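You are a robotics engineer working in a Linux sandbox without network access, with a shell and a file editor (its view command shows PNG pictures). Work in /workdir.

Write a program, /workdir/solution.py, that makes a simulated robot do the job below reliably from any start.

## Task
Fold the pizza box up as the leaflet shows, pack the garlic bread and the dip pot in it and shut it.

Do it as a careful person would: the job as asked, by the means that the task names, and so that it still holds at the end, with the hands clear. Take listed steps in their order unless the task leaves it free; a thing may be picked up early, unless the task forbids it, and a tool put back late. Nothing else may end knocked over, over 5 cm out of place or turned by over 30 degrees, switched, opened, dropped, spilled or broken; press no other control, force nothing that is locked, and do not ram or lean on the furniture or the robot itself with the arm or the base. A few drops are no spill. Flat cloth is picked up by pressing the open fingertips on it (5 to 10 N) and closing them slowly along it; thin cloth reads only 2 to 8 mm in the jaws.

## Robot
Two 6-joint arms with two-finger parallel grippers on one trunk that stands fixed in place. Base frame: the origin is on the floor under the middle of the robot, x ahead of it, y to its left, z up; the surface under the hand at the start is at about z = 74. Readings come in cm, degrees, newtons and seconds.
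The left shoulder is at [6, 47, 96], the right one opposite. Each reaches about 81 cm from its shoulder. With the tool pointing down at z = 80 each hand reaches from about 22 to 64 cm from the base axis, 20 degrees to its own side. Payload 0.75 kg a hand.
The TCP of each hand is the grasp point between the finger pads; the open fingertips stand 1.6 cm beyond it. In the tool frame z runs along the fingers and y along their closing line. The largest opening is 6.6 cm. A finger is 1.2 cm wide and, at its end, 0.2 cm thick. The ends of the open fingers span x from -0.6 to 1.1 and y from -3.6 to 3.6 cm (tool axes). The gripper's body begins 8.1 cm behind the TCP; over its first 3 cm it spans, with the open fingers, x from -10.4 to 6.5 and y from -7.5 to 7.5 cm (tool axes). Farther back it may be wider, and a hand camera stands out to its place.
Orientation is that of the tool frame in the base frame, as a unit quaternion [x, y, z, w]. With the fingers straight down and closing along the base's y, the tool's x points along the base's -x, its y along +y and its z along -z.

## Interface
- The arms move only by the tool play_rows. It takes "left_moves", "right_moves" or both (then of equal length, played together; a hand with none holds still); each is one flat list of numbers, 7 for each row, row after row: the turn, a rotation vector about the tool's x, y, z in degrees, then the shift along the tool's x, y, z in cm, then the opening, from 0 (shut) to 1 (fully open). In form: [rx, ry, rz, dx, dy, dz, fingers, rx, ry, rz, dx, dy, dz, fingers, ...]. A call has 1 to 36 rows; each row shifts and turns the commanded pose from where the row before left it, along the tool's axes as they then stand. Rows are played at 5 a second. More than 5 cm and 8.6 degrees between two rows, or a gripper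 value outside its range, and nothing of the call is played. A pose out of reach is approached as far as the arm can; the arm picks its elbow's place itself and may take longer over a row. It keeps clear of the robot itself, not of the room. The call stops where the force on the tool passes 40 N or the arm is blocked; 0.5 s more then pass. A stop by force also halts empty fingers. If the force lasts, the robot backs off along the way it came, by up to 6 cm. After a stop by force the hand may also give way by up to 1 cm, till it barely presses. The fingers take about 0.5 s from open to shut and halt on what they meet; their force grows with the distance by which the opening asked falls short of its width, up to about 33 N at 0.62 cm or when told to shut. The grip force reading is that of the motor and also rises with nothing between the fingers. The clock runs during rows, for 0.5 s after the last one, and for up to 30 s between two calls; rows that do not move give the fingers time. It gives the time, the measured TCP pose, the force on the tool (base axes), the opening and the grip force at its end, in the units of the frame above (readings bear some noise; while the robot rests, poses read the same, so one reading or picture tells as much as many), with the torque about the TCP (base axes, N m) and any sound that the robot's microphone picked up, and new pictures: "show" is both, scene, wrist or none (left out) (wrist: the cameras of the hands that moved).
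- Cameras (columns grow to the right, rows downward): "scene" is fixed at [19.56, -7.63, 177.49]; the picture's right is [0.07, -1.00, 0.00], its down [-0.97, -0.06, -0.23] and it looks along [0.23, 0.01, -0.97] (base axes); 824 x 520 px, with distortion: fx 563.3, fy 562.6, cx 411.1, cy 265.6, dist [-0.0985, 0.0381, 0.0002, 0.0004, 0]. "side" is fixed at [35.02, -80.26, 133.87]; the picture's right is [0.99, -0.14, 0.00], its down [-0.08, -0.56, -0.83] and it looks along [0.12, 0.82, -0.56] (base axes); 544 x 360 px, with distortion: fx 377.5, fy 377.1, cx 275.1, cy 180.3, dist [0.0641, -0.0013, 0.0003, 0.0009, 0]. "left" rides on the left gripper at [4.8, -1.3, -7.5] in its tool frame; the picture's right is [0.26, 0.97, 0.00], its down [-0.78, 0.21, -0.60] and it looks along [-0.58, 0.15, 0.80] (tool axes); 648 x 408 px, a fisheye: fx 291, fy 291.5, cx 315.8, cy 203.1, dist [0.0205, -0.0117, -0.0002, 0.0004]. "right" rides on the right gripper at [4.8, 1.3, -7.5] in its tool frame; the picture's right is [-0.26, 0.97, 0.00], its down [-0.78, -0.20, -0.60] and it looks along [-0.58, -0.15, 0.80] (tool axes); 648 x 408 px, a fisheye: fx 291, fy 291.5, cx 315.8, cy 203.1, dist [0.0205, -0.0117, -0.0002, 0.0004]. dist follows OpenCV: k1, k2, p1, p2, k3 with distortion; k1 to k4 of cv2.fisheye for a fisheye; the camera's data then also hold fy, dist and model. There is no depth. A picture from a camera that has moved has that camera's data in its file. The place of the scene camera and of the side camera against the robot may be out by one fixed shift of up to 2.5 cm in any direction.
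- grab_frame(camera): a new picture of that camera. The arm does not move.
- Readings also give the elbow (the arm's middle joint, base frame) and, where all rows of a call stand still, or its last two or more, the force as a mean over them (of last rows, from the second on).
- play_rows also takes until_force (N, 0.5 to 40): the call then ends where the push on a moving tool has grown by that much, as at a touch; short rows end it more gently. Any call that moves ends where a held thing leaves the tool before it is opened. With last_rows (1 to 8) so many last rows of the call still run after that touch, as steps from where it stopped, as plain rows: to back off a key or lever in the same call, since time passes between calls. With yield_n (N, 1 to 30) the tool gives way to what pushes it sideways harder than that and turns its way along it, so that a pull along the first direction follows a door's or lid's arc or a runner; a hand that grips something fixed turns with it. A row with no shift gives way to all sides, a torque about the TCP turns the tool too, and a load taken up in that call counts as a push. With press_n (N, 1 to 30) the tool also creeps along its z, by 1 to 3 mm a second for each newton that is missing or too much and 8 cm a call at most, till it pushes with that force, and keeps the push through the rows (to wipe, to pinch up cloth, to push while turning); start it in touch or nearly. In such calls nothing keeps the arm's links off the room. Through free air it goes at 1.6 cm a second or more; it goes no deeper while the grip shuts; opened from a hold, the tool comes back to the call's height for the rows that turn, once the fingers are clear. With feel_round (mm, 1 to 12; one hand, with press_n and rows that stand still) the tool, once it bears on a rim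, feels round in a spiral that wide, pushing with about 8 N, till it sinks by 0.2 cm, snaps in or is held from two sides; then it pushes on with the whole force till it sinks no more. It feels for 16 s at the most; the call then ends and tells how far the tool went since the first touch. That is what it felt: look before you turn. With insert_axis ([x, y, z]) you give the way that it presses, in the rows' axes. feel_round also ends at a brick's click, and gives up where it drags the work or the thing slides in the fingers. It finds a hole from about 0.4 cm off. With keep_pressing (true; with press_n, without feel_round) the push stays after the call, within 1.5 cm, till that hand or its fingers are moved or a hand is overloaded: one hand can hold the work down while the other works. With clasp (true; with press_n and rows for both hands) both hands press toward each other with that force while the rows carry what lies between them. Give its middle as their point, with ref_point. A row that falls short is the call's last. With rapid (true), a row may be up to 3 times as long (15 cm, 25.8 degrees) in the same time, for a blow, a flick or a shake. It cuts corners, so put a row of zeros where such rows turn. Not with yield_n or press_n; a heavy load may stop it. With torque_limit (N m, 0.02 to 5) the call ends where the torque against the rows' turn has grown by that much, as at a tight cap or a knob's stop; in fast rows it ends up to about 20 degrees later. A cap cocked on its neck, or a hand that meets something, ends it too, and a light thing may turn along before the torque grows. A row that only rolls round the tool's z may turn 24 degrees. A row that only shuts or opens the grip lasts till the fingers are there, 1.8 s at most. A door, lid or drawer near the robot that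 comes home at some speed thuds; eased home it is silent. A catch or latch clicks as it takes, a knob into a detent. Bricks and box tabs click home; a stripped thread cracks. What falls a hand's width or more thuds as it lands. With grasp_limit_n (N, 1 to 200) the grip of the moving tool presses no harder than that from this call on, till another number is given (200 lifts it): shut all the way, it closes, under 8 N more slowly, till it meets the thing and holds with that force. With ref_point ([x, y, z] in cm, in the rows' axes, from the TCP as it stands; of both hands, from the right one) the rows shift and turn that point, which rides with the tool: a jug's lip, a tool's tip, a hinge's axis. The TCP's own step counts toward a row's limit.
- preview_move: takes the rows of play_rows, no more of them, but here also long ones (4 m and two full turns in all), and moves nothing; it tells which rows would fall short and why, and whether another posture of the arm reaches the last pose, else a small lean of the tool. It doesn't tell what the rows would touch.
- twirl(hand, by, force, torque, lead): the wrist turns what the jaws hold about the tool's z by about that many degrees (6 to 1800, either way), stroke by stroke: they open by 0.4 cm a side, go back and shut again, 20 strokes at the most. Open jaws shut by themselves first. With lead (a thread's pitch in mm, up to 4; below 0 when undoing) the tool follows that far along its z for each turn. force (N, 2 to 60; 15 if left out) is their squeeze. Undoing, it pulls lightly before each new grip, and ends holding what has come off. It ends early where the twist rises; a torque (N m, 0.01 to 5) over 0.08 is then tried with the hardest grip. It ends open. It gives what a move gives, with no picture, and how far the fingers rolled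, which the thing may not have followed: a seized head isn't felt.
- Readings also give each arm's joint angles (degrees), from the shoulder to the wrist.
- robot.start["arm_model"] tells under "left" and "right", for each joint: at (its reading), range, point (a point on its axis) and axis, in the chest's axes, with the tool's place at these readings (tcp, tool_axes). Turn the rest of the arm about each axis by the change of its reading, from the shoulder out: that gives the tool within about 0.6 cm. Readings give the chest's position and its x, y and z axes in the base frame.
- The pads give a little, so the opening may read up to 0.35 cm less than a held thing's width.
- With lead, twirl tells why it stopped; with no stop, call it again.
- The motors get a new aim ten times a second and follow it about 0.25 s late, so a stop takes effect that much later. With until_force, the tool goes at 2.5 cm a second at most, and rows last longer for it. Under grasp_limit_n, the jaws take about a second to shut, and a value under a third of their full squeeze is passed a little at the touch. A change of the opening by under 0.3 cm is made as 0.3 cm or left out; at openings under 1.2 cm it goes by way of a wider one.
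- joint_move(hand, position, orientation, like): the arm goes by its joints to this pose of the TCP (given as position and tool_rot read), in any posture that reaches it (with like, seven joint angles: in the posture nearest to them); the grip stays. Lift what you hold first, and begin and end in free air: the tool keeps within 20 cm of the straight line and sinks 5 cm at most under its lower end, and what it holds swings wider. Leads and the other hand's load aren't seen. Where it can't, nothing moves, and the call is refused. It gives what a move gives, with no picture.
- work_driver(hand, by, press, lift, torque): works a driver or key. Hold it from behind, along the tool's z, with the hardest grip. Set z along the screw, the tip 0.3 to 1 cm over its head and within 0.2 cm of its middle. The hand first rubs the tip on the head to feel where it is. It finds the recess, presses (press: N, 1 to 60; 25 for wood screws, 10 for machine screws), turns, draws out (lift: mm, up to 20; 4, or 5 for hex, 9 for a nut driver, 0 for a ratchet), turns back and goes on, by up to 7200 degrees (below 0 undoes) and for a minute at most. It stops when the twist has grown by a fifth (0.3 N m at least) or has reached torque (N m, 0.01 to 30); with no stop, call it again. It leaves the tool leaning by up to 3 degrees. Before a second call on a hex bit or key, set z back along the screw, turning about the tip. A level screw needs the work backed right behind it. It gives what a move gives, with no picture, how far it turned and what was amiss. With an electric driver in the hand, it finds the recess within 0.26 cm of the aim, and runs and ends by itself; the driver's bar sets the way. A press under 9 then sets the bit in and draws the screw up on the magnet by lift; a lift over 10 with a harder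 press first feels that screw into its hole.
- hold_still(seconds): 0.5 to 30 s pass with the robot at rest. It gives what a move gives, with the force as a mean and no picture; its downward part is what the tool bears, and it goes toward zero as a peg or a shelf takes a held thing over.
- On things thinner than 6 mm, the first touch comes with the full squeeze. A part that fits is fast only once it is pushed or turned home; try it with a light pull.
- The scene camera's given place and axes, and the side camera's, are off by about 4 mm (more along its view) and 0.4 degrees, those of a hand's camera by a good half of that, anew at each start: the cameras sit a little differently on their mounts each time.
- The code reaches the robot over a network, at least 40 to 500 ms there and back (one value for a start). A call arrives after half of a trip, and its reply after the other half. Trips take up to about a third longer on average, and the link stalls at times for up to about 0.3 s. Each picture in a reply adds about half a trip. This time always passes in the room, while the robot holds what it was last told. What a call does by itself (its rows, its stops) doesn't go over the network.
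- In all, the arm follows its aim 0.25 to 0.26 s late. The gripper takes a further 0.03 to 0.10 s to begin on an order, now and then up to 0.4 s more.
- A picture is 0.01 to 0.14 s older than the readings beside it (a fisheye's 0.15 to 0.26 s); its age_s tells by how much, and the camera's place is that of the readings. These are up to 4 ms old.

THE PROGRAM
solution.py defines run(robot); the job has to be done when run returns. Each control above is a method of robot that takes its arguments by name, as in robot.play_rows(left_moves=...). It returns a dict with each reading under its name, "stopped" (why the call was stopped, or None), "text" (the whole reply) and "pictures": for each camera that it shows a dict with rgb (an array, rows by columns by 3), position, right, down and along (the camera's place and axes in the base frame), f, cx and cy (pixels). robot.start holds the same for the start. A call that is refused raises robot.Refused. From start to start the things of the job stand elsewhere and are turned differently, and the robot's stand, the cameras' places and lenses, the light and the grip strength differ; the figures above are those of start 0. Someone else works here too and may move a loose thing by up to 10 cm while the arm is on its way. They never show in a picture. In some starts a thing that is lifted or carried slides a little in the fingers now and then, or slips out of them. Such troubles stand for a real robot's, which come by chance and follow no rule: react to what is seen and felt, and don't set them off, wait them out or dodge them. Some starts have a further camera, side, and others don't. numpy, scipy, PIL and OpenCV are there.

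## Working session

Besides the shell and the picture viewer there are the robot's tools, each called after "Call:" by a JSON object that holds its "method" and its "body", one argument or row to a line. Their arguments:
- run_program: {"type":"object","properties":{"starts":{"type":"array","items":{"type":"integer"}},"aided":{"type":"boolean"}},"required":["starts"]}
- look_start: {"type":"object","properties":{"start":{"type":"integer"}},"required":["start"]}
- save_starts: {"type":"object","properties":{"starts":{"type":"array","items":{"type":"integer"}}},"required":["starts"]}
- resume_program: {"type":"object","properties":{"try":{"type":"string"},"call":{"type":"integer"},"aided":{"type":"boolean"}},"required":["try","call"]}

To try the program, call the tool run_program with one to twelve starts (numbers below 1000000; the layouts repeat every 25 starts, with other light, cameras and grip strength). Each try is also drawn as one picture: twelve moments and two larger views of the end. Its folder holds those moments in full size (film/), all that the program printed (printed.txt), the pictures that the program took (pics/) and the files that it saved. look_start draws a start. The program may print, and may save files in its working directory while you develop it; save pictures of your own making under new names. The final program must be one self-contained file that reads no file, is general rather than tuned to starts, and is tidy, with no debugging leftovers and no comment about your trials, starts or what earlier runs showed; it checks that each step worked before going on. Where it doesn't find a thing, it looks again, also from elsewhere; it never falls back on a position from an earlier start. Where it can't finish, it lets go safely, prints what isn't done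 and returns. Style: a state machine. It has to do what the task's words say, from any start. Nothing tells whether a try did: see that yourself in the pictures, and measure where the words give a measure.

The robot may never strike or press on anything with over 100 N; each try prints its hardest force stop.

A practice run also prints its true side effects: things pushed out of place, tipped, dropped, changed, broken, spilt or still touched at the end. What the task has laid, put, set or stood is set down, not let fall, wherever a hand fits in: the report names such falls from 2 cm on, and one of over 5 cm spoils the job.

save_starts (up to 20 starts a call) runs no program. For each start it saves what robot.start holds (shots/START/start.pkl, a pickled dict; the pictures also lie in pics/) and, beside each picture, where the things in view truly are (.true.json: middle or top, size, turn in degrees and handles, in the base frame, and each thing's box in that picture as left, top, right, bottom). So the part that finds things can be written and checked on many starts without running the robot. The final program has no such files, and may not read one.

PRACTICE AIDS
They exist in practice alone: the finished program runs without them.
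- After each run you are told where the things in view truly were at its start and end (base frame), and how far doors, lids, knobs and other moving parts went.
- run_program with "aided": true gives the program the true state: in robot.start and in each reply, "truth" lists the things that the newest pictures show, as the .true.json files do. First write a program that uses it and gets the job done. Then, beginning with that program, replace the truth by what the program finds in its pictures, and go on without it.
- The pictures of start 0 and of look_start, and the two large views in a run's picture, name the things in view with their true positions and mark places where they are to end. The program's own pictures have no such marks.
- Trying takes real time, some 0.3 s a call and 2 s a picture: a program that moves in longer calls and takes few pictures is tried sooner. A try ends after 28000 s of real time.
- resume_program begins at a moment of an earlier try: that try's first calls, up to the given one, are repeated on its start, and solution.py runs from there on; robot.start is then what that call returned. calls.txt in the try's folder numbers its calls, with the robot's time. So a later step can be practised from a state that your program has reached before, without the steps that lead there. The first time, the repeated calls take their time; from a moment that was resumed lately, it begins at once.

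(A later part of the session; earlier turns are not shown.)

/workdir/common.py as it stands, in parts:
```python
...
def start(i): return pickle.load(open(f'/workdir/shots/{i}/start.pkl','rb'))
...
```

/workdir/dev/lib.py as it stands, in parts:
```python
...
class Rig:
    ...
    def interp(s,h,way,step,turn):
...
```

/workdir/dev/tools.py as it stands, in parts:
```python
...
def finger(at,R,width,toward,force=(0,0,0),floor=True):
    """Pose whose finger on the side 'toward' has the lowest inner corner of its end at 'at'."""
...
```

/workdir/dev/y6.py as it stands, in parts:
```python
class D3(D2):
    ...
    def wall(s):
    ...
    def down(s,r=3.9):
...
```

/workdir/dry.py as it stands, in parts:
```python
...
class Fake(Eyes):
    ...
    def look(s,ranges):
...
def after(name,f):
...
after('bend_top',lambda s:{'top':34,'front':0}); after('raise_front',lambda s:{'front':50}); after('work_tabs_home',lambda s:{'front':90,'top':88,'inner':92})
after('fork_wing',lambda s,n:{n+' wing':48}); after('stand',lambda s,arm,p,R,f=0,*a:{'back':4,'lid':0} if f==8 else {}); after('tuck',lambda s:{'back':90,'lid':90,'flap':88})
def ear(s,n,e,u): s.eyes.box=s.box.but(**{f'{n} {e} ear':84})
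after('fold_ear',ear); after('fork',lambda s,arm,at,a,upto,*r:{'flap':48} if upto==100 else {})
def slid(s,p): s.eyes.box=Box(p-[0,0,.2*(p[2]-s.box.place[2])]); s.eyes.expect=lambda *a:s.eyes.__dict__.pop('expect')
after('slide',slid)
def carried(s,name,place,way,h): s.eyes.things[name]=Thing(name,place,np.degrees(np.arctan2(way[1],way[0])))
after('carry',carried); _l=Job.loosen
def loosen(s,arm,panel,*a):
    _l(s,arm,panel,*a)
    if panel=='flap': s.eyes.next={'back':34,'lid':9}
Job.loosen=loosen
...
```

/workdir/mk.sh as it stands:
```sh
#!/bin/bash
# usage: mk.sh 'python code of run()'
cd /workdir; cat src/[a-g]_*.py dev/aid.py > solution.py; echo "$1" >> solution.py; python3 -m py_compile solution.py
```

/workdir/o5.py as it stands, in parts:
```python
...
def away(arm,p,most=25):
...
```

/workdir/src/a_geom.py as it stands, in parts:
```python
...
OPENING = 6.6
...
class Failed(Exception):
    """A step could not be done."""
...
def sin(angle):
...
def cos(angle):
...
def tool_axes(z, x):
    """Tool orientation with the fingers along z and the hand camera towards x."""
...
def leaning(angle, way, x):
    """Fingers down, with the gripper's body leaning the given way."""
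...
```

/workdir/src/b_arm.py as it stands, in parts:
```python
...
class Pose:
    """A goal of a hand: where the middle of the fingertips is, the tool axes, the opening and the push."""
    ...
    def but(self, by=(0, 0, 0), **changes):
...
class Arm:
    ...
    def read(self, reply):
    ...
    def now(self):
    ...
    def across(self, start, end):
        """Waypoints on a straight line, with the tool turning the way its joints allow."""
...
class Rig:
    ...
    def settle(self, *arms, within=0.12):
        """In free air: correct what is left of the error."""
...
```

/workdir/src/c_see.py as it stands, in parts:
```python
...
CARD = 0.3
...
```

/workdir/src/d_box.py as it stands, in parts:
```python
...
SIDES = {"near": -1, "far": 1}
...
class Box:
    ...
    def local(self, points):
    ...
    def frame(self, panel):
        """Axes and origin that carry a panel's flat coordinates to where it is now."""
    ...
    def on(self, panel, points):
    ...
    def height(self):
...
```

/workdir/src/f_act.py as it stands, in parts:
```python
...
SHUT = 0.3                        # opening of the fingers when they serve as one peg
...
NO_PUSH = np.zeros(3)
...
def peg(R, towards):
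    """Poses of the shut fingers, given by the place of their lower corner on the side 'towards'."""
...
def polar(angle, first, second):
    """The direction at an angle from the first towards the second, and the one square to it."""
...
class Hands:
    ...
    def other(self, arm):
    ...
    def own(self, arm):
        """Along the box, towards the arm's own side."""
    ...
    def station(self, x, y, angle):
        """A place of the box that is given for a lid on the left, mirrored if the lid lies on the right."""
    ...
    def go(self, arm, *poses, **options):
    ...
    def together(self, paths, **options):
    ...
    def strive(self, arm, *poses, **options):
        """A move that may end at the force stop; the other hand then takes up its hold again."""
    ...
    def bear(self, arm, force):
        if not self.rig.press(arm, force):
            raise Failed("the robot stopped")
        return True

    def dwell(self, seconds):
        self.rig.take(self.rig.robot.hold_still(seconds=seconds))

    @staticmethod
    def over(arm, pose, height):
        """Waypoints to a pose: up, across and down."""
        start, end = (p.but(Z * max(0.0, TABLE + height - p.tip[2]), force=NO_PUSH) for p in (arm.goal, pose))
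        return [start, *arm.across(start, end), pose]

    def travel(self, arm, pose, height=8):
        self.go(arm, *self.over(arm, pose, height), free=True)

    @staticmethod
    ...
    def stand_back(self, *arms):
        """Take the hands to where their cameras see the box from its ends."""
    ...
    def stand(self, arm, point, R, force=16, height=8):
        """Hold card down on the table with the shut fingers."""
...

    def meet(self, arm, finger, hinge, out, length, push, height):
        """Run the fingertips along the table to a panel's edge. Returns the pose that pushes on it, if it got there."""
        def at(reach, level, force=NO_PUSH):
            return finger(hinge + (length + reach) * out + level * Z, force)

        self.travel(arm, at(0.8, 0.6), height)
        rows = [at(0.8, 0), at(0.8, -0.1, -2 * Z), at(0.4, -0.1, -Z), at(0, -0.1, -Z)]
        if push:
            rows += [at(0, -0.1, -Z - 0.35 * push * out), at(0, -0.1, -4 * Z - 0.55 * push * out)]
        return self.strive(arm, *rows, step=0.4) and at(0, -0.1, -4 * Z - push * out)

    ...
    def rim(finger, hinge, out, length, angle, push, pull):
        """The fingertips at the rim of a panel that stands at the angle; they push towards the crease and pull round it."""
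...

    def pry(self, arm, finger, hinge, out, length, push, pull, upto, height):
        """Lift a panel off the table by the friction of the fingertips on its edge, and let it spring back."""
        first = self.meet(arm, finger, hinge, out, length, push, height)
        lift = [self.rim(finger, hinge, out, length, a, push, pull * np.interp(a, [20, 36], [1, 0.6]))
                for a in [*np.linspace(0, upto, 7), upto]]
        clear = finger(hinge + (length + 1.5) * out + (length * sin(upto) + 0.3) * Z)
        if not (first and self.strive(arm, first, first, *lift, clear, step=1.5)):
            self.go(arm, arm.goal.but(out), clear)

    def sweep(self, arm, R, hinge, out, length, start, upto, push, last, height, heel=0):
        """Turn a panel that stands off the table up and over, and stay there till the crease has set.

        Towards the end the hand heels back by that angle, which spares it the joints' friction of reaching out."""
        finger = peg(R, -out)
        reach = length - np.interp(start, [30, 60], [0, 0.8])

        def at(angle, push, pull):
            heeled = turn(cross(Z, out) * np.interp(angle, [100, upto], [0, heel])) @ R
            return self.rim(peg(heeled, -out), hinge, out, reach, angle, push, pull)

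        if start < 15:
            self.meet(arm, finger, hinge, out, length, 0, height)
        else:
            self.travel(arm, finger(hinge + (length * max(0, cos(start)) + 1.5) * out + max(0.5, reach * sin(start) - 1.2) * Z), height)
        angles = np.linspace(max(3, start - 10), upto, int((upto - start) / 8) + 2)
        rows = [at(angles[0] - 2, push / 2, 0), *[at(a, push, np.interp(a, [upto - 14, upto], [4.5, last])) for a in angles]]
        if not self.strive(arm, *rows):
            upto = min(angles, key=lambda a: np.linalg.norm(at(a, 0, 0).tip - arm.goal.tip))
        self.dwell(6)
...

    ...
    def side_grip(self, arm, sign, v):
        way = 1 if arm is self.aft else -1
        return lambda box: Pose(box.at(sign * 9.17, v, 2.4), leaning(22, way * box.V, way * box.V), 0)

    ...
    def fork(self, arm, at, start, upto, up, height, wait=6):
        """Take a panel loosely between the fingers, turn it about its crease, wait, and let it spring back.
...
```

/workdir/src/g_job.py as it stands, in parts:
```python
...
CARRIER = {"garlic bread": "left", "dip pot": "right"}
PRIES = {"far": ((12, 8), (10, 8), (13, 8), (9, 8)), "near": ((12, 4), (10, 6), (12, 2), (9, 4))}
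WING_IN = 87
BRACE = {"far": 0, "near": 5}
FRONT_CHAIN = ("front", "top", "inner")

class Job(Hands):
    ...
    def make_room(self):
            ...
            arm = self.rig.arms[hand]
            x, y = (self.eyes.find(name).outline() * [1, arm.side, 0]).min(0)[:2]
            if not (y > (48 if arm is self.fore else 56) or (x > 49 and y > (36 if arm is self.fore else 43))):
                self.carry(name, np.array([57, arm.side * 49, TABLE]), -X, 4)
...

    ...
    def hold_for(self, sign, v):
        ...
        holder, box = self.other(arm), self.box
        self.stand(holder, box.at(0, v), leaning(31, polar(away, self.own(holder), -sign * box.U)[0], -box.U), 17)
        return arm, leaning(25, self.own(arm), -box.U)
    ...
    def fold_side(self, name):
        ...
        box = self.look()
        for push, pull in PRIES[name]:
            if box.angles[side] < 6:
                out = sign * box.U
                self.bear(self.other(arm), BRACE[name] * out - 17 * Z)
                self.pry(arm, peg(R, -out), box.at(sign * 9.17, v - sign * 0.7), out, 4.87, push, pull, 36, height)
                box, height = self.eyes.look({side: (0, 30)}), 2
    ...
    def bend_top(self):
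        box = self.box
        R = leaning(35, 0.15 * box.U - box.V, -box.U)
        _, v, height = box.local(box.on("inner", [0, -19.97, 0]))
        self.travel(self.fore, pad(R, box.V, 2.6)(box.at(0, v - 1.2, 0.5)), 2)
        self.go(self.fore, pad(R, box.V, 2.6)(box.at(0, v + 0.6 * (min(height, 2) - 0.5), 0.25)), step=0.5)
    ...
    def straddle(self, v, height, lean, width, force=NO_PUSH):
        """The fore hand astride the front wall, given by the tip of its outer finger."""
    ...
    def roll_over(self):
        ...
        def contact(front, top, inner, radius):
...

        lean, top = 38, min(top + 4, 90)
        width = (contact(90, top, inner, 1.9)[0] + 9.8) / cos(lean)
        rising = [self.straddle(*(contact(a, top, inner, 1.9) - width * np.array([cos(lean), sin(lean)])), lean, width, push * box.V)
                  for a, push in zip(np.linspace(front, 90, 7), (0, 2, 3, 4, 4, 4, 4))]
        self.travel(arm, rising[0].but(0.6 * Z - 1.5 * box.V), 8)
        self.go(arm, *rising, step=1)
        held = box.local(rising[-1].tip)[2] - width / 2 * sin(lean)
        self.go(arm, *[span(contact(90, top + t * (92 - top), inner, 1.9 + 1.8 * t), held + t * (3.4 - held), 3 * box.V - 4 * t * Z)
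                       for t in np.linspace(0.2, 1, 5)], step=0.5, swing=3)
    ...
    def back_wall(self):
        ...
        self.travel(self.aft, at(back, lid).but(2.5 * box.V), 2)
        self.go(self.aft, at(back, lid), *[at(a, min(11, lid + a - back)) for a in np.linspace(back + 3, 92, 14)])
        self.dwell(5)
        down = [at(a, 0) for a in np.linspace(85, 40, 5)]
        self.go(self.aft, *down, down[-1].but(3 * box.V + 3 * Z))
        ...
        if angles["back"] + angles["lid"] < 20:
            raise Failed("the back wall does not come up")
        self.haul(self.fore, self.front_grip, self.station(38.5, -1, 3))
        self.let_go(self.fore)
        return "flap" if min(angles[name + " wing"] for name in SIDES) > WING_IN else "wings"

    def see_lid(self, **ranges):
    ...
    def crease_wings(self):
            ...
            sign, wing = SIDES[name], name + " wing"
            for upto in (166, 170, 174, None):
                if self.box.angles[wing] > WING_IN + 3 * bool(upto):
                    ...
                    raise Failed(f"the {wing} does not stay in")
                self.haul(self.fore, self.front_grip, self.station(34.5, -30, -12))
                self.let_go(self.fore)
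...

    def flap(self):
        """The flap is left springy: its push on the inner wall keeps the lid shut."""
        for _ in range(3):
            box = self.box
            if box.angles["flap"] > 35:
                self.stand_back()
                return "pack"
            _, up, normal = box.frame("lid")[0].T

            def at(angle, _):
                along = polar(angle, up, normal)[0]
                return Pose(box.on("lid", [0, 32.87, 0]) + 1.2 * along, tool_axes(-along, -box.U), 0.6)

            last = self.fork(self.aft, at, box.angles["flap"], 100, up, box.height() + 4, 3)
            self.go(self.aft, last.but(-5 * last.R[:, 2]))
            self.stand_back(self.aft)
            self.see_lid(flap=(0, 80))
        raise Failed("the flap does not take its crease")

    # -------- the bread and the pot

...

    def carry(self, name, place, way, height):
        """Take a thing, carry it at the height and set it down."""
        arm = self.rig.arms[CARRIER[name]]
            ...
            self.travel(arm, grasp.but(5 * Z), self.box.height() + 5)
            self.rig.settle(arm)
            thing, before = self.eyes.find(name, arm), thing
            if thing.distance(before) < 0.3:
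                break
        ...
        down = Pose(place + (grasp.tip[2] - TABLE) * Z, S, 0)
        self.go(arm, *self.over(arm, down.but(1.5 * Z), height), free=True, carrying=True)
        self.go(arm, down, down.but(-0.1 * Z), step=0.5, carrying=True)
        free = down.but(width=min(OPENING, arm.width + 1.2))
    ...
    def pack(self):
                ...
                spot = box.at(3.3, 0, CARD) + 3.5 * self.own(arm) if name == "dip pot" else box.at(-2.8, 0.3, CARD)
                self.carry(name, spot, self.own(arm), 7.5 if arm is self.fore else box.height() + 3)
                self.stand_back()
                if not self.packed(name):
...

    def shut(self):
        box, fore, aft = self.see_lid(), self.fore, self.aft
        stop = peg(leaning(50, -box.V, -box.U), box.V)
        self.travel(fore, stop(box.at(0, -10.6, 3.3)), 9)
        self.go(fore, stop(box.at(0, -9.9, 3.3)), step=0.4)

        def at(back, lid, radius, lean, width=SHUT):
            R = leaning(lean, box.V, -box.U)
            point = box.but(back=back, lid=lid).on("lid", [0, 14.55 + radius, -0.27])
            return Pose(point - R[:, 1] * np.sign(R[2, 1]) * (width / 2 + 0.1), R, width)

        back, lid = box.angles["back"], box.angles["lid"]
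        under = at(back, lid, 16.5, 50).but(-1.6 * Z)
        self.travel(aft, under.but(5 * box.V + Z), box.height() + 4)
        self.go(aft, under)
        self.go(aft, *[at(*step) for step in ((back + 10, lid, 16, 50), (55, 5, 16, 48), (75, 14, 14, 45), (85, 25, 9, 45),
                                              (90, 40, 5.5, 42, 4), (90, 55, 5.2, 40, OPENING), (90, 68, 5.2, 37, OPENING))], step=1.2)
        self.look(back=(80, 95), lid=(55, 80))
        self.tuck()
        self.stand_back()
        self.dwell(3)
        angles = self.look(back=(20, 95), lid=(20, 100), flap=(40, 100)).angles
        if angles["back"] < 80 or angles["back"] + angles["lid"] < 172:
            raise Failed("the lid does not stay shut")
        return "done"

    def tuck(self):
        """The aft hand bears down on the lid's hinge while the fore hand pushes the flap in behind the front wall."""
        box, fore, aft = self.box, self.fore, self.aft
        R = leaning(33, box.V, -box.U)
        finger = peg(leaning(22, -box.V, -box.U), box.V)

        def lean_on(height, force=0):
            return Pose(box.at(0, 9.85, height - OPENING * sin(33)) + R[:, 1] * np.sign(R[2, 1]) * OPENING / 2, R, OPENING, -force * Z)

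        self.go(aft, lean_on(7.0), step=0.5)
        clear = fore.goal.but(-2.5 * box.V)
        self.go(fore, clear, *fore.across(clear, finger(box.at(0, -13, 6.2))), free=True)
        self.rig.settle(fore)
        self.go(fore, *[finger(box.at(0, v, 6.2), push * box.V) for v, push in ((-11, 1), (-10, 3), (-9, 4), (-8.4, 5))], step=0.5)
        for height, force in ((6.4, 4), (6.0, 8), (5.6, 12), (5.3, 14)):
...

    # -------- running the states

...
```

```bash
cd /workdir && python3 - <<'E'
p='src/f_act.py'; s=open(p).read()
a=s.index("    def meet("); b=s.index("    @staticmethod\n    def rim")
s=s[:a]+'''    def meet(self, arm, finger, edge, out, height, overlap):
        """Run the fingertips along the table to a panel's edge. Returns how far from the expected place they stop."""
        def at(reach, level, force=NO_PUSH):
            return finger(edge + reach * out + level * Z, force)

        self.travel(arm, at(0.9, 0.6), height)
        self.strive(arm, at(0.9, 0), at(0.9, -0.1, -2 * Z), at(0.6, -0.1), at(-overlap, -0.1), step=0.35)
        off = arm.now().tip - at(0, 0).tip
        return np.clip(off @ out, -0.2, 0.5) * out + np.clip(off[2], -0.3, 0.1) * Z

'''+s[b:]
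a=s.index("    def pry("); b=s.index("    def sweep(")
s=s[:a]+'''    def pry(self, arm, finger, hinge, out, length, push, pull, upto, height, brace=0):
        """Lift a panel off the table by the friction of the fingertips on its edge, and let it spring back.

        The other hand holds the card down, and braces it against the push where that arm would give way."""
        holder = self.other(arm)
        hold = holder.goal.force
        hinge = hinge + self.meet(arm, finger, hinge + length * out, out, height, 0.3)
        if brace:
            self.bear(holder, hold + brace * out)
        pushes = [finger(hinge + length * out, share * (-2 * Z - push * out)) for share in (0.5, 1, 1)]
        lift = [self.rim(finger, hinge, out, length, a, push, pull * np.interp(a, [20, 36], [1, 0.6]))
                for a in [*np.linspace(0, upto, 7), upto]]
        clear = finger(hinge + (length + 1.5) * out + (length * sin(upto) + 0.3) * Z)
        if not self.strive(arm, *pushes, *lift, clear, step=1.5):
            self.go(arm, arm.goal.but(out), clear)
        if brace:
            self.bear(holder, hold)

'''+s[b:]
s=s.replace("self.meet(arm, finger, hinge, out, length, 0, height)","self.meet(arm, finger, hinge + length * out, out, height, 0)")
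s=s.replace("leaning(22, way * box.V, way * box.V), 0)","leaning(22 + 4 * (sign + 1), way * box.V, way * box.V), 0)")
open(p,'w').write(s)

p='src/g_job.py'; s=open(p).read()
s=s.replace('''PRIES = {"far": ((12, 8), (10, 8), (13, 8), (9, 8)), "near": ((12, 4), (10, 6), (12, 2), (9, 4))}
''','').replace('''BRACE = {"far": 0, "near": 5}
''','')
s=s.replace('''        for push, pull in PRIES[name]:
''','''        for push in (14, 13, 15, 12):
''').replace('''                self.bear(self.other(arm), BRACE[name] * out - 17 * Z)
''','').replace('''out, 4.87, push, pull, 36, height)''','''out, 4.87, push, 8, 36, height,
                         brace=push - 4 if sign < 0 else 0)''')
s=s.replace("-sign * box.U)[0], -box.U), 17)","-sign * box.U)[0], -box.U), 17 if sign > 0 else 20)")
s=s.replace("self.station(34.5, -30, -12)","self.station(35.5, -29, -12)").replace("for upto in (166, 170, 174, None)","for upto in (162, 168, 174, None)")
# roll over
s=s.replace('''        lean, top = 38, min(top + 4, 90)
        width = (contact(90, top, inner, 1.9)[0] + 9.8) / cos(lean)
        rising = [self.straddle(*(contact(a, top, inner, 1.9) -''','''        lean, top = 44, min(top + 4, 90)
        width = (contact(90, top, inner, 2.4)[0] + 9.8) / cos(lean)
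        rising = [self.straddle(*(contact(a, top, inner, 2.4) -''').replace("1.9 + 1.8 * t), held","2.4 + 1.3 * t), held")
s=s.replace('''        self.go(arm, *rising, step=1)
''','''        self.rig.settle(arm)
        self.go(arm, *rising, step=1)
''')
# flap
a=s.index("    def flap(self"); b=s.index("    # -------- the bread")
s=s[:a]+'''    def flap(self):
        """The flap is left springy: its push on the inner wall keeps the lid shut."""
        for _ in range(4):
            self.stand_back()
            box = self.see_lid(flap=(-10, 85))
            if box.angles["flap"] > 48:
                return "pack"
            _, up, normal = box.frame("lid")[0].T

            def at(angle, _):
                along = polar(angle, up, normal)[0]
                return Pose(box.on("lid", [0, 32.87, 0]) + 1.2 * along, tool_axes(-along, -box.U), 0.6)

            last = self.fork(self.aft, at, box.angles["flap"], 116, up, box.height() + 4, 4)
            self.go(self.aft, last.but(-5 * last.R[:, 2]))
        raise Failed("the flap does not take its crease")

'''+s[b:]
s=s.replace('''    def carry(self, name, place, way, height):
        """Take a thing, carry it at the height and set it down."""''','''    def carry(self, name, place, way, height, detour=()):
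        """Take a thing, carry it at the height by way of some points, and set it down."""''')
s=s.replace('''        self.go(arm, *self.over(arm, down.but(1.5 * Z), height), free=True, carrying=True)
''','''        up, *_, above, low = self.over(arm, down.but(1.5 * Z), height)
        stops = [up, *[above.but(tip=point + height * Z) for point in detour], above]
        self.go(arm, up, *[pose for a, b in zip(stops, stops[1:]) for pose in arm.across(a, b)], low, free=True, carrying=True)
''')
s=s.replace('''                self.carry(name, spot, self.own(arm), 7.5 if arm is self.fore else box.height() + 3)
''','''                self.carry(name, spot, self.own(arm), 7, (box.at(18, 24), box.at(15, 10)) if arm is self.aft else ())
''')
s=s.replace("if not (y > (48 if arm is self.fore else 56) or (x > 49 and y > (36 if arm is self.fore else 43))):","if not (y > 48 or (x > 49 and y > 36) if arm is self.fore else x > 50 and y > 42):")
a=s.index("    def shut(self"); b=s.index("    # -------- running")
s=s[:a]+'''    def shut(self):
        if not self.is_shut():
            self.lower_lid()
            for attempt in range(4):
                if self.tuck():
                    break
            self.stand_back()
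            self.dwell(3)
            self.look(back=(20, 95), lid=(20, 100), flap=(20, 100))
            if not self.is_shut():
                raise Failed("the lid does not stay shut")
        return "done"

    def is_shut(self):
        angles = self.box.angles
        return angles["back"] > 80 and angles["back"] + angles["lid"] > 173

    def on_lid(self, back, lid, radius, lean, width=SHUT, force=0):
        """The aft hand's upper finger on the outside of the lid, at a radius from the lid's crease."""
        box, R = self.box, leaning(lean, self.box.V, -self.box.U)
        point = box.but(back=back, lid=lid).on("lid", [0, 14.55 + radius, -0.27])
        return Pose(point - R[:, 1] * np.sign(R[2, 1]) * (width / 2 + 0.1), R, width, -force * Z)

    def astride(self, lid, force=0):
        """The aft hand with one finger on the lid and the other behind the back wall."""
        return self.on_lid(90, lid, 5.2, np.interp(lid, [55, 68, 80], [40, 37, 33]), OPENING, force)

    def lower_lid(self):
        """Bring the lid over till it is ajar; the fore hand keeps the box from sliding away."""
        box, fore, aft = self.see_lid(), self.fore, self.aft
        stop = peg(leaning(50, -box.V, -box.U), box.V)
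        self.travel(fore, stop(box.at(0, -10.6, 3.3)), 9)
        self.go(fore, stop(box.at(0, -9.9, 3.3)), step=0.4)
        back, lid = box.angles["back"], box.angles["lid"]
        under = self.on_lid(back, lid, 16.5, 50).but(-1.6 * Z)
        self.travel(aft, under.but(5 * box.V + Z), box.height() + 4)
        self.go(aft, under)
        steps = ((back + 10, lid, 16, 50), (55, 5, 16, 48), (75, 14, 14, 45), (85, 25, 9, 45), (90, 40, 5.5, 42, 4))
        self.go(aft, *[self.on_lid(*step) for step in steps], self.astride(55), self.astride(68), step=1.2)

    def tuck(self):
        """The fore hand bends the flap in, leads it down behind the front wall and presses the lid home."""
        fore, aft = self.fore, self.aft
        R = leaning(38, -self.box.V, -self.box.U)
        clear = Pose(self.box.at(0, -15, 8), R, SHUT)
        self.go(fore, *fore.across(fore.goal, fore.goal.but(-2.5 * self.box.V)), clear, free=True)
        self.go(aft, self.astride(70), step=0.5)
        box = self.look(back=(80, 95), lid=(55, 85), flap=(30, 85))
        back, lid, flap = (box.angles[name] for name in ("back", "lid", "flap"))

        def at(back, lid, flap, push=0, off=0):
            R_flap, _ = box.but(back=back, lid=lid, flap=flap).frame("flap")
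            point = box.but(back=back, lid=lid, flap=flap).on("flap", [0, 32.87 + 2.4, -CARD / 2 - 0.3 - off])
            return Pose(point, R, SHUT, push * R_flap[:, 2])

        self.go(fore, at(back, lid, flap, 0, 1.2), free=True)
        self.rig.settle(fore)
        self.go(fore, *[at(back, lid, a, np.interp(a, [flap, 104], [0, 8])) for a in np.linspace(flap, 104, 8)], step=0.5)
        lids = np.linspace(lid, 170 - back, 6)[1:]
        self.together({fore: [at(back, a, 102, 8) for a in lids], aft: [self.astride(a, 5) for a in lids]}, step=5)
        self.go(aft, self.astride(82, 9))
        clear = fore.goal.but(-2.5 * box.V + Z, force=NO_PUSH)
        self.go(fore, clear, step=0.6)

        def press(height, force=0):
            return Pose(box.at(0, -6.5, height), leaning(25, -box.V, -box.U), SHUT, -force * Z)

        self.go(fore, clear.but(5 * Z), press(11))
        heights = np.linspace(8.5, 5.3, 6)
        self.together({fore: [press(h, 4) for h in heights], aft: [self.astride(a, 6) for a in np.linspace(82, 90, 6)]}, step=5)
        self.go(fore, press(5.2, 7))
        home = box.local(fore.now().tip)[2] < 6.0
        if home:
            self.dwell(6)
            self.go(aft, self.astride(90).but(Z), self.astride(90).but(3 * Z + box.V), step=0.5)
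        self.go(fore, press(5.8), press(9), step=0.6)
        return home

'''+s[b:]
open(p,'w').write(s)
p='dry.py'; s=open(p).read()
s=s.replace("{'flap':48} if upto==100","{'flap':58} if upto==116").replace("after('tuck',lambda s:{'back':90,'lid':90,'flap':88})","after('tuck',lambda s:{'back':90,'lid':90,'flap':88}); after('lower_lid',lambda s:{'back':90,'lid':70})")
open(p,'w').write(s)
E
python3 dry.py 0,8 2>&1 | cut -c1-150 | awk '!s[$1 $2 $3]++' | grep -v 'p1[678]-' | head -40
```

```text
START 0
   fork:218<h:38<fold_ear:119 l d46-51 p36-59 r-17..156 dq7 gap0.0 xmin25 zmin79
   fork:222<h:38<fold_ear:119 l d48-51 p36-55 r-10..60 dq9 gap0.8 xmin26 zmin79
   fold_ear:120<h:38<ears:102 l d51-51 p58-61 r59..59 dq3 gap0.3 xmin35 zmin84
   let_go:210<fold_ear:121<h:38 r d37-38 p21-30 r-54..-44 dq6 gap0.2 xmin21 zmin78
   fork:218<h:38<fold_ear:119 r d41-48 p45-54 r-3..165 dq6 gap0.0 xmin23 zmin79
   fork:222<h:38<fold_ear:119 r d47-48 p48-54 r2..60 dq7 gap0.7 xmin27 zmin79
   fold_ear:120<h:38<ears:102 r d47-48 p57-60 r60..61 dq3 gap1.3 xmin33 zmin84
   let_go:210<fold_ear:121<h:38 l d42-42 p29-37 r-59..-52 dq4 gap1.3 xmin23 zmin78
   fork:218<h:38<fold_ear:119 l d48-56 p44-69 r-81..96 dq7 gap1.7 xmin33 zmin79
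   fork:218<h:38<flap:352 l d32-53 p52-122 r-29..55 dq9 gap25.0 xmin99 zmin86
   fork:222<h:38<flap:352 l d44-53 p78-118 r47..55 dq4 gap25.0 xmin99 zmin87
Traceback (most recent call last):
  File "/workdir/dry.py", line 63, in <module>
    try: job.run()
         ~~~~~~~^^
  File "/workdir/src/g_job.py", line 516, in run
    state = getattr(self, state)()
TypeError: carried() takes 5 positional arguments but 6 were given
```

```bash
cd /workdir && sed -i 's/def carried(s,name,place,way,h):/def carried(s,name,place,way,h,*a):/' dry.py && python3 - <<'E'
import common,numpy as np
print(np.array(common.start(0)['arm_model']['left']['range'])[[0,1,3,4,5,6]].tolist())
E
cp src/f_act.py /tmp/f_act.py; sed -i 's/way \* box.V, way \* box.V), 0)/way * box.V, -way * box.V), 0)/' src/f_act.py; python3 dry.py 0 2>&1 | cut -c1-150 | awk '!s[$1 $2 $3]++' | head -40; cp /tmp/f_act.py src/f_act.py
```

```text
[[-175.0, 175.0], [-104.0, 70.0], [2.0, 178.0], [-175.0, 175.0], [-105.0, 126.0], [-175.0, 175.0]]
START 0
   travel:84<haul:195<fold_ear:110 r d26-35 p15-27 r-67..150 dq9 gap34.8 xmin19 zmin78
   haul:196<fold_ear:110<h:38 r d35-35 p15-15 r139..139 dq0 gap35.0 xmin19 zmin78
   haul:197<fold_ear:110<h:38 r d35-36 p15-20 r123..139 dq5 gap34.8 xmin19 zmin78
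   fork:218<h:38<fold_ear:119 r d41-48 p45-54 r-3..165 dq6 gap1.2 xmin23 zmin79
   fork:218<h:38<fold_ear:119 l d48-56 p44-69 r-81..96 dq7 gap3.7 xmin33 zmin79
   fork:218<h:38<flap:352 l d32-53 p52-122 r-29..55 dq9 gap25.0 xmin99 zmin86
   fork:222<h:38<flap:352 l d44-53 p78-118 r47..55 dq4 gap25.0 xmin99 zmin87
   carry:399<h:38<pack:410 l d48-58 p45-73 r-69..-3 dq7 gap12.2 xmin28 zmin79
   stand_back:100<pack:411 l d29-58 p52-88 r-62..-30 dq19 gap7.7 xmin99 zmin88
```

```bash
cd /workdir && sed -i 's/leaning(22 + 4 \* (sign + 1), way \* box.V, way \* box.V), 0)/leaning(24 + 2 * sign, way * box.V, -way * box.V), 0)/' src/f_act.py && python3 - <<'E'
p='src/g_job.py'; s=open(p).read()
s=s.replace("box.at(15, 10))","box.at(15, 13))")
s=s.replace('''        box = self.box
        self.stand(self.fore, box.at(0, 2), leaning(25, -box.V, -box.U), 14)
        self.loosen(''','''        box = self.box
        again = min(box.angles[name + " wing"] for name in SIDES) > WING_IN
        self.stand(self.fore, box.at(0, 2), leaning(25, -box.V, -box.U), 14)
        self.loosen(''')
s=s.replace("for a in np.linspace(back + 3, 92, 14)])","for a in np.linspace(back + 3, 77 if again else 92, 14)])")
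s=s.replace("for a in np.linspace(85, 40, 5)]","for a in (np.linspace(70, 28, 5) if again else np.linspace(85, 40, 5))]")
s=s.replace('''return "flap" if min(angles[name + " wing"] for name in SIDES) > WING_IN else "wings"''','''return "flap" if again else "wings"''')
s=s.replace("< 20:\n            raise Failed(\"the back wall","< 16:\n            raise Failed(\"the back wall")
open(p,'w').write(s)
p='dry.py'; s=open(p).read()
s=s.replace("s.eyes.next={'back':34,'lid':9}","s.eyes.next={'back':34 if s.box.angles['far wing']<80 else 21,'lid':8}")
open(p,'w').write(s)
E
python3 dry.py 0,8 2>&1 | cut -c1-150 | awk '!s[$1 $2 $3]++' | grep -v 'p1[5678]-' | head -40;  ./mk.sh 'def run(robot):
    global PICS; PICS=False
    fresh(robot).run()'
```

```text
START 0
   fork:218<h:38<fold_ear:119 r d41-48 p45-54 r-3..165 dq6 gap1.2 xmin23 zmin79
   fork:218<h:38<fold_ear:119 l d48-56 p44-69 r-81..96 dq7 gap3.0 xmin33 zmin79
   carry:400<h:38<pack:411 l d48-56 p45-69 r-69..-3 dq6 gap12.1 xmin28 zmin79
   stand_back:100<pack:412 l d27-56 p43-79 r-69..-31 dq16 gap8.4 xmin99 zmin88
START 8
   fork:218<h:38<fold_ear:119 l d41-48 p45-54 r-3..165 dq6 gap1.2 xmin23 zmin79
   fork:218<h:38<fold_ear:119 r d48-56 p44-69 r-81..96 dq7 gap3.0 xmin33 zmin79
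```

Call:
{"method": "run_program", "body": {
  "starts": [0,1,2,3],
  "aided": true
}}

```text
start 0: the program ran to its end; ended at 946 s after 343 calls; force stops 0; side effects: none; picture: runs/105_start0/film.png
truly, at the start (base frame, cm): pizza box middle [40.5, -10.1, 74.1], turned 8.0 degrees; garlic bread middle [51.2, 33.2, 75.2], turned 118.0 degrees; pizza box inside top [40.5, -9.9, 74.3], turned 8.0 degrees; dip pot middle [52.6, -38.2, 75.1], turned -71.0 degrees; pizza box lid middle [37.2, 13.4, 74.1], turned to 0.0 degrees (shut 90.0, open 0.0); pizza box left front ear middle [30.7, -23.8, 74.1], turned to -0.0 degrees (shut 90.0, open 0.0); pizza box back wall middle [38.8, 1.9, 74.1], turned to -0.0 degrees (shut 90.0, open 0.0); pizza box left lid wing middle [26.6, 12.3, 74.1], turned to 0.0 degrees (shut 90.0, open 0.0); pizza box front wall middle [42.2, -22.1, 74.1], turned to -0.0 degrees (shut 90.0, open 0.0); pizza box wall top middle [42.6, -24.9, 74.1], turned to -0.0 degrees (shut 90.0, open 0.0); pizza box inner wall middle [43.0, -27.6, 74.1], turned to 0.0 degrees (shut 90.0, open 0.0); pizza box left back ear middle [27.3, 0.3, 74.1], turned to 0.0 degrees (shut 90.0, open 0.0); pizza box left side middle [29.0, -11.7, 74.1], turned to 0.0 degrees (shut 90.0, open 0.0); pizza box right lid wing middle [47.7, 15.2, 74.1], turned to 0.0 degrees (shut 90.0, open 0.0); pizza box lid flap middle [35.7, 24.5, 74.1], turned to 0.0 degrees (shut 90.0, open 0.0); pizza box right back ear middle [50.3, 3.5, 74.1], turned to 0.0 degrees (shut 90.0, open 0.0)
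truly, at the end (base frame, cm): pizza box middle [39.6, -0.8, 74.1], turned 3.0 degrees; garlic bread middle [37.2, -0.9, 75.5], turned 94.0 degrees; pizza box inside top [39.6, -0.7, 74.3], turned 3.0 degrees; dip pot middle [43.1, -4.1, 75.4], turned 33.0 degrees; pizza box left front ear middle [33.8, -10.5, 76.6], turned to 89.6 degrees (shut 90.0, open 0.0); pizza box wall top middle [40.0, -10.2, 79.0], turned to 92.4 degrees (shut 90.0, open 0.0); pizza box front wall middle [40.1, -10.5, 76.6], turned to 89.4 degrees (shut 90.0, open 0.0); pizza box inner wall middle [40.0, -9.8, 76.6], turned to 86.7 degrees (shut 90.0, open 0.0); pizza box lid flap middle [40.0, -9.4, 76.4], turned to 85.3 degrees (shut 90.0, open 0.0); pizza box right front ear middle [46.3, -9.9, 76.6], turned to 89.6 degrees (shut 90.0, open 0.0); pizza box left side middle [30.5, -1.3, 76.6], turned to 89.9 degrees (shut 90.0, open 0.0); pizza box left lid wing middle [31.2, -0.8, 76.8], turned to 100.1 degrees (shut 90.0, open 0.0); pizza box left back ear middle [32.8, 8.2, 76.6], turned to 89.4 degrees (shut 90.0, open 0.0); pizza box lid middle [39.6, -0.1, 78.7], turned to 94.5 degrees (shut 90.0, open 0.0); pizza box back wall middle [39.1, 8.9, 76.6], turned to 87.6 degrees (shut 90.0, open 0.0); pizza box right back ear middle [45.6, 8.8, 76.6], turned to 89.5 degrees (shut 90.0, open 0.0)
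truly, parts that move: pizza box lid turns from 90 (shut) to 0 (open) degrees: 0 at the start, -0.1 to 94.5 on the way, 94.5 at the end; pizza box left front ear turns from 90 (shut) to 0 (open) degrees: -0 at the start, -45.4 to 144.6 on the way, 89.6 at the end; pizza box back wall turns from 90 (shut) to 0 (open) degrees: -0 at the start, -0.5 to 90.5 on the way, 87.6 at the end; pizza box left lid wing turns from 90 (shut) to 0 (open) degrees: 0 at the start, 0 to 170.6 on the way, 100.1 at the end; pizza box front wall turns from 90 (shut) to 0 (open) degrees: -0 at the start, -0 to 90.6 on the way, 89.4 at the end; pizza box wall top turns from 90 (shut) to 0 (open) degrees: -0 at the start, -1.6 to 122.1 on the way, 92.4 at the end; pizza box inner wall turns from 90 (shut) to 0 (open) degrees: 0 at the start, -1.2 to 109.7 on the way, 86.7 at the end; pizza box left back ear turns from 90 (shut) to 0 (open) degrees: 0 at the start, -40 to 148.5 on the way, 89.4 at the end
position 42 41,-9,-10 40,-9,-16 40,-8,-16 | 
sides 49 p3 p12 S p0 p0 p0 p0 p0 S | ns=88 nfe=-23 nbe=-19 fs=92 ffe=-39 fbe=-39
ears 102 F F F F | nfe=85 nbe=88 ffe=84 fbe=81
hook 146 p1 p4 p8 S | front=10 top=71
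front_wall 178  | front=89 top=85 inner=94 ffe=90
back_wall 211 p1 p4 | back=27 lid=11 fbe=88
wings 228 F F | back=0 lid=3 nw=50 fw=50
crease_wings 252 S S | top=92 inner=88 nw=101 fw=102
back_wall 280  | back=21
flap 291 F | flap=56
pack 298  | 
shut 320  | back=88 lid=94 flap=85

start 1: the program ran to its end; ended at 946 s after 367 calls; force stops 5, the hardest at 40 N; side effects: none; picture: runs/105_start1/film.png
truly, at the start (base frame, cm): pizza box middle [38.6, -1.4, 74.1], turned 7.0 degrees; garlic bread middle [56.6, 39.3, 75.2], turned 115.0 degrees; pizza box inside top [38.5, -1.2, 74.3], turned 7.0 degrees; dip pot middle [41.4, -38.5, 75.1], turned 73.0 degrees; pizza box back wall middle [37.0, 10.6, 74.1], turned to -0.0 degrees (shut 90.0, open 0.0); pizza box left back ear middle [25.5, 9.0, 74.1], turned to 0.0 degrees (shut 90.0, open 0.0); pizza box lid middle [35.5, 22.1, 74.1], turned to 0.0 degrees (shut 90.0, open 0.0); pizza box left lid wing middle [24.9, 21.1, 74.1], turned to 0.0 degrees (shut 90.0, open 0.0); pizza box right back ear middle [48.5, 12.1, 74.1], turned to 0.0 degrees (shut 90.0, open 0.0); pizza box left side middle [27.0, -2.9, 74.1], turned to 0.0 degrees (shut 90.0, open 0.0); pizza box left front ear middle [28.7, -15.1, 74.1], turned to -0.0 degrees (shut 90.0, open 0.0); pizza box right lid wing middle [46.0, 23.8, 74.1], turned to 0.0 degrees (shut 90.0, open 0.0); pizza box front wall middle [40.1, -13.4, 74.1], turned to -0.0 degrees (shut 90.0, open 0.0); pizza box wall top middle [40.5, -16.2, 74.1], turned to -0.0 degrees (shut 90.0, open 0.0); pizza box inner wall middle [40.9, -18.9, 74.1], turned to 0.0 degrees (shut 90.0, open 0.0); pizza box right side middle [50.1, 0.1, 74.1],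 turned to 0.0 degrees (shut 90.0, open 0.0)
truly, at the end (base frame, cm): pizza box middle [40.0, -2.8, 74.1], turned -3.0 degrees; garlic bread middle [37.3, -2.6, 75.5], turned 88.0 degrees; pizza box inside top [40.0, -2.6, 74.3], turned -3.0 degrees; dip pot middle [43.5, -7.0, 75.4], turned 146.0 degrees; pizza box left front ear middle [33.3, -11.7, 76.5], turned to 89.6 degrees (shut 90.0, open 0.0); pizza box wall top middle [39.4, -12.1, 79.0], turned to 94.2 degrees (shut 90.0, open 0.0); pizza box front wall middle [39.4, -12.4, 76.6], turned to 89.5 degrees (shut 90.0, open 0.0); pizza box inner wall middle [39.4, -11.7, 76.6], turned to 85.0 degrees (shut 90.0, open 0.0); pizza box right front ear middle [45.6, -12.4, 76.5], turned to 89.6 degrees (shut 90.0, open 0.0); pizza box left side middle [30.9, -2.2, 76.6], turned to 91.6 degrees (shut 90.0, open 0.0); pizza box left lid wing middle [32.1, 5.5, 86.4], turned to 99.5 degrees (shut 90.0, open 0.0); pizza box lid flap middle [40.3, 3.3, 97.2], turned to 3.9 degrees (shut 90.0, open 0.0); pizza box right side middle [49.0, -3.3, 76.6], turned to 91.6 degrees (shut 90.0, open 0.0); pizza box lid middle [40.5, 6.9, 86.7], turned to 56.0 degrees (shut 90.0, open 0.0); pizza box left back ear middle [34.2, 7.0, 76.5], turned to 88.4 degrees (shut 90.0, open 0.0); pizza box right lid wing middle [48.7, 4.6, 86.4], turned to 101.6 degrees (shut 90.0, open 0.0)
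truly, parts that move: pizza box back wall turns from 90 (shut) to 0 (open) degrees: -0 at the start, -1 to 90.6 on the way, 52.6 at the end; pizza box left back ear turns from 90 (shut) to 0 (open) degrees: 0 at the start, -41.5 to 148.8 on the way, 88.4 at the end; pizza box lid turns from 90 (shut) to 0 (open) degrees: 0 at the start, 0 to 89.8 on the way, 56 at the end; pizza box left lid wing turns from 90 (shut) to 0 (open) degrees: 0 at the start, 0 to 169 on the way, 99.5 at the end; pizza box right back ear turns from 90 (shut) to 0 (open) degrees: 0 at the start, -72.9 to 148.3 on the way, 88.4 at the end; pizza box left side turns from 90 (shut) to 0 (open) degrees: 0 at the start, 0 to 150.8 on the way, 91.6 at the end; pizza box left front ear turns from 90 (shut) to 0 (open) degrees: -0 at the start, -45 to 145.5 on the way, 89.6 at the end; pizza box right lid wing turns from 90 (shut) to 0 (open) degrees: 0 at the start, 0 to 172 on the way, 101.6 at the end
position 41 40,-7,-11 40,-8,-17 | 
sides 46 p2 p12 S p0 p0 S | ns=88 nfe=-22 nbe=-21 fs=92 ffe=-38 fbe=-38
ears 79 F F F F | nfe=85 nbe=87 ffe=84 fbe=83
hook 123 p0 p1 p3 p9 S | front=10 top=68
front_wall 160  | front=90 top=82 inner=97 ffe=90
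back_wall 200 ! ! p1 ! p1 p4 | back=36
wings 224 F F | back=0 nw=49 fw=45
crease_wings 244 S S S | top=92 inner=88 nw=99 fw=102
back_wall 284  | back=20
flap 295 F | back=14 flap=59
pack 303  | 
shut 323  | back=50 lid=54 flap=4 fbe=89
shut: the lid does not stay shut
shut 350  | back=66 lid=61 nbe=110 fbe=104
shut: the robot stopped
shut 358  | 
shut: the robot stopped

start 2: the program ran to its end; ended at 633 s after 226 calls; force stops 1, the hardest at 40 N; side effects: none; picture: runs/105_start2/film.png
truly, at the start (base frame, cm): pizza box middle [45.0, 5.6, 74.1], turned 171.0 degrees; garlic bread middle [62.2, 31.6, 75.2], turned -174.0 degrees; pizza box inside top [45.0, 5.4, 74.3], turned 171.0 degrees; dip pot middle [26.2, -38.0, 75.1], turned 29.0 degrees; pizza box right lid wing middle [30.9, -16.6, 74.1], turned to 0.0 degrees (shut 90.0, open 0.0); pizza box right back ear middle [31.8, -4.6, 74.1], turned to 0.0 degrees (shut 90.0, open 0.0); pizza box lid middle [41.5, -17.9, 74.1], turned to 0.0 degrees (shut 90.0, open 0.0); pizza box back wall middle [43.2, -6.4, 74.1], turned to -0.0 degrees (shut 90.0, open 0.0); pizza box right side middle [33.5, 7.3, 74.1], turned to 0.0 degrees (shut 90.0, open 0.0); pizza box lid flap middle [39.8, -28.9, 74.1], turned to 0.0 degrees (shut 90.0, open 0.0); pizza box left lid wing middle [51.9, -19.8, 74.1], turned to 0.0 degrees (shut 90.0, open 0.0); pizza box left back ear middle [54.7, -8.1, 74.1], turned to 0.0 degrees (shut 90.0, open 0.0)
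truly, at the end (base frame, cm): pizza box middle [33.6, -1.1, 74.2], turned -179.0 degrees; garlic bread middle [56.6, 49.1, 75.2], turned 179.0 degrees; pizza box inside top [33.6, -1.2, 74.3], turned -179.0 degrees; dip pot middle [55.9, -49.0, 75.1], turned -121.0 degrees; pizza box lid flap middle [34.1, -35.4, 78.6], turned to 1.2 degrees (shut 90.0, open 0.0); pizza box lid middle [33.9, -24.6, 76.1], turned to 12.5 degrees (shut 90.0, open 0.0); pizza box right lid wing middle [23.3, -25.0, 76.2], turned to 0.1 degrees (shut 90.0, open 0.0); pizza box wall top middle [33.5, 8.3, 79.1], turned to 83.0 degrees (shut 90.0, open 0.0); pizza box left lid wing middle [44.5, -24.8, 76.2], turned to 0.2 degrees (shut 90.0, open 0.0); pizza box front wall middle [33.5, 8.6, 76.6], turned to 89.5 degrees (shut 90.0, open 0.0); pizza box right front ear middle [27.3, 8.2, 76.6], turned to 89.6 degrees (shut 90.0, open 0.0); pizza box inner wall middle [33.5, 7.9, 76.7], turned to 96.1 degrees (shut 90.0, open 0.0); pizza box left front ear middle [39.8, 8.3, 76.7], turned to 89.7 degrees (shut 90.0, open 0.0); pizza box back wall middle [33.8, -13.2, 74.2], turned to -0.0 degrees (shut 90.0, open 0.0); pizza box right back ear middle [27.4, -10.6, 76.6], turned to 86.9 degrees (shut 90.0, open 0.0); pizza box left back ear middle [40.5, -11.6, 76.6], turned to 61.6 degrees (shut 90.0, open 0.0)
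truly, parts that move: pizza box right lid wing turns from 90 (shut) to 0 (open) degrees: 0 at the start, 0 to 0.1 on the way, 0.1 at the end; pizza box right back ear turns from 90 (shut) to 0 (open) degrees: 0 at the start, -38.9 to 150.5 on the way, 86.9 at the end; pizza box lid turns from 90 (shut) to 0 (open) degrees: 0 at the start, -0.2 to 12.6 on the way, 12.5 at the end; pizza box back wall turns from 90 (shut) to 0 (open) degrees: -0 at the start, -0.4 to 1.1 on the way, -0 at the end; pizza box right side turns from 90 (shut) to 0 (open) degrees: 0 at the start, 0 to 150.4 on the way, 90 at the end; pizza box lid flap turns from 90 (shut) to 0 (open) degrees: 0 at the start, 0 to 1.2 on the way, 1.2 at the end; pizza box left lid wing turns from 90 (shut) to 0 (open) degrees: 0 at the start, 0 to 0.2 on the way, 0.2 at the end; pizza box left back ear turns from 90 (shut) to 0 (open) degrees: 0 at the start, -71.2 to 145 on the way, 61.6 at the end
position 40 43,9,192 41,9,193 41,9,195 40,8,197 | 
sides 49 p2 p12 S p0 p0 p0 S | ns=88 nfe=-22 nbe=-17 fs=91 ffe=-37 fbe=-37
ears 87 F F F F | nfe=84 nbe=87 ffe=84 fbe=61
hook 131 p4 p8 S | front=9 top=68
front_wall 162  | front=90 top=83 inner=96 nfe=90 ffe=90
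back_wall 186 ! p0 p1 p3 | lid=10
back_wall: the back wall does not come up
back_wall 206  | 
back_wall: the back wall does not come up
back_wall 216  | 
back_wall: the back wall does not come up

start 3: the program ran to its end; ended at 592 s after 238 calls; force stops 1, the hardest at 40 N; side effects: none; picture: runs/105_start3/film.png
truly, at the start (base frame, cm): pizza box middle [41.4, -5.5, 74.1], turned 18.0 degrees; garlic bread middle [49.4, 32.9, 75.2], turned -74.0 degrees; pizza box inside top [41.3, -5.3, 74.3], turned 18.0 degrees; dip pot middle [39.4, -34.3, 75.1], turned -29.0 degrees; pizza box left front ear middle [34.1, -20.7, 74.1], turned to -0.0 degrees (shut 90.0, open 0.0); pizza box front wall middle [45.1, -17.0, 74.1], turned to -0.0 degrees (shut 90.0, open 0.0); pizza box wall top middle [45.9, -19.7, 74.1], turned to -0.0 degrees (shut 90.0, open 0.0); pizza box inner wall middle [46.8, -22.3, 74.1], turned to 0.0 degrees (shut 90.0, open 0.0); pizza box left side middle [30.3, -9.0, 74.1], turned to 0.0 degrees (shut 90.0, open 0.0); pizza box back wall middle [37.7, 6.1, 74.1], turned to -0.0 degrees (shut 90.0, open 0.0); pizza box lid middle [34.1, 17.1, 74.1], turned to 0.0 degrees (shut 90.0, open 0.0); pizza box left lid wing middle [23.9, 14.2, 74.1], turned to 0.0 degrees (shut 90.0, open 0.0); pizza box left back ear middle [26.6, 2.5, 74.1], turned to 0.0 degrees (shut 90.0, open 0.0); pizza box right front ear middle [56.2, -13.6, 74.1], turned to -0.0 degrees (shut 90.0, open 0.0); pizza box right lid wing middle [44.1, 20.7, 74.1], turned to 0.0 degrees (shut 90.0, open 0.0); pizza box right back ear middle [48.7, 9.6, 74.1], turned to 0.0 degrees (shut 90.0, open 0.0)
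truly, at the end (base frame, cm): pizza box middle [35.2, 3.9, 74.1], turned 0.0 degrees; garlic bread middle [57.1, 49.3, 75.2], turned 0.0 degrees; pizza box inside top [35.2, 4.1, 74.3], turned 0.0 degrees; dip pot middle [57.2, -49.1, 75.1], turned -60.0 degrees; pizza box lid flap middle [34.9, 38.1, 79.4], turned to 1.2 degrees (shut 90.0, open 0.0); pizza box lid middle [35.0, 27.4, 76.6], turned to 12.8 degrees (shut 90.0, open 0.0); pizza box left lid wing middle [24.4, 27.6, 76.6], turned to 0.2 degrees (shut 90.0, open 0.0); pizza box right lid wing middle [45.6, 27.8, 76.6], turned to 0.1 degrees (shut 90.0, open 0.0); pizza box back wall middle [35.1, 16.0, 74.2], turned to 1.5 degrees (shut 90.0, open 0.0); pizza box left back ear middle [28.7, 13.4, 76.6], turned to 85.3 degrees (shut 90.0, open 0.0); pizza box wall top middle [35.3, -5.4, 79.1], turned to 83.3 degrees (shut 90.0, open 0.0); pizza box left front ear middle [29.0, -5.5, 76.7], turned to 89.6 degrees (shut 90.0, open 0.0); pizza box front wall middle [35.3, -5.8, 76.6], turned to 89.4 degrees (shut 90.0, open 0.0); pizza box right back ear middle [41.6, 13.8, 76.7], turned to 79.7 degrees (shut 90.0, open 0.0); pizza box inner wall middle [35.3, -5.1, 76.7], turned to 95.8 degrees (shut 90.0, open 0.0); pizza box right front ear middle [41.5, -5.4, 76.7], turned to 89.6 degrees (shut 90.0, open 0.0)
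truly, parts that move: pizza box left front ear turns from 90 (shut) to 0 (open) degrees: -0 at the start, -41.2 to 146 on the way, 89.6 at the end; pizza box front wall turns from 90 (shut) to 0 (open) degrees: -0 at the start, -0.1 to 90.7 on the way, 89.4 at the end; pizza box wall top turns from 90 (shut) to 0 (open) degrees: -0 at the start, -1.4 to 121.4 on the way, 83.3 at the end; pizza box inner wall turns from 90 (shut) to 0 (open) degrees: 0 at the start, -1.1 to 108.1 on the way, 95.8 at the end; pizza box left side turns from 90 (shut) to 0 (open) degrees: 0 at the start, 0 to 149.8 on the way, 88.9 at the end; pizza box back wall turns from 90 (shut) to 0 (open) degrees: -0 at the start, -0.3 to 1.5 on the way, 1.5 at the end; pizza box lid turns from 90 (shut) to 0 (open) degrees: 0 at the start, 0 to 12.8 on the way, 12.8 at the end; pizza box left lid wing turns from 90 (shut) to 0 (open) degrees: 0 at the start, 0 to 0.3 on the way, 0.2 at the end
position 43 41,-8,-5 41,-9,-14 41,-9,-14 41,-8,-14 40,-9,-15 40,-8,-17 | 
sides 56 p2 p11 S p0 p0 p0 p0 S | ns=88 nfe=-20 nbe=-8 fs=91 ffe=-36 fbe=-36
ears 100 F F F F | nfe=85 nbe=86 ffe=84 fbe=79
hook 143 p2 p7 S | front=10 top=70
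front_wall 174  | front=90 top=83 inner=96 ffe=90
back_wall 207 p1 p4 | lid=11
back_wall: the back wall does not come up
back_wall 223  | 
back_wall: the back wall does not come up
back_wall 233  | 
back_wall: the robot stopped
```

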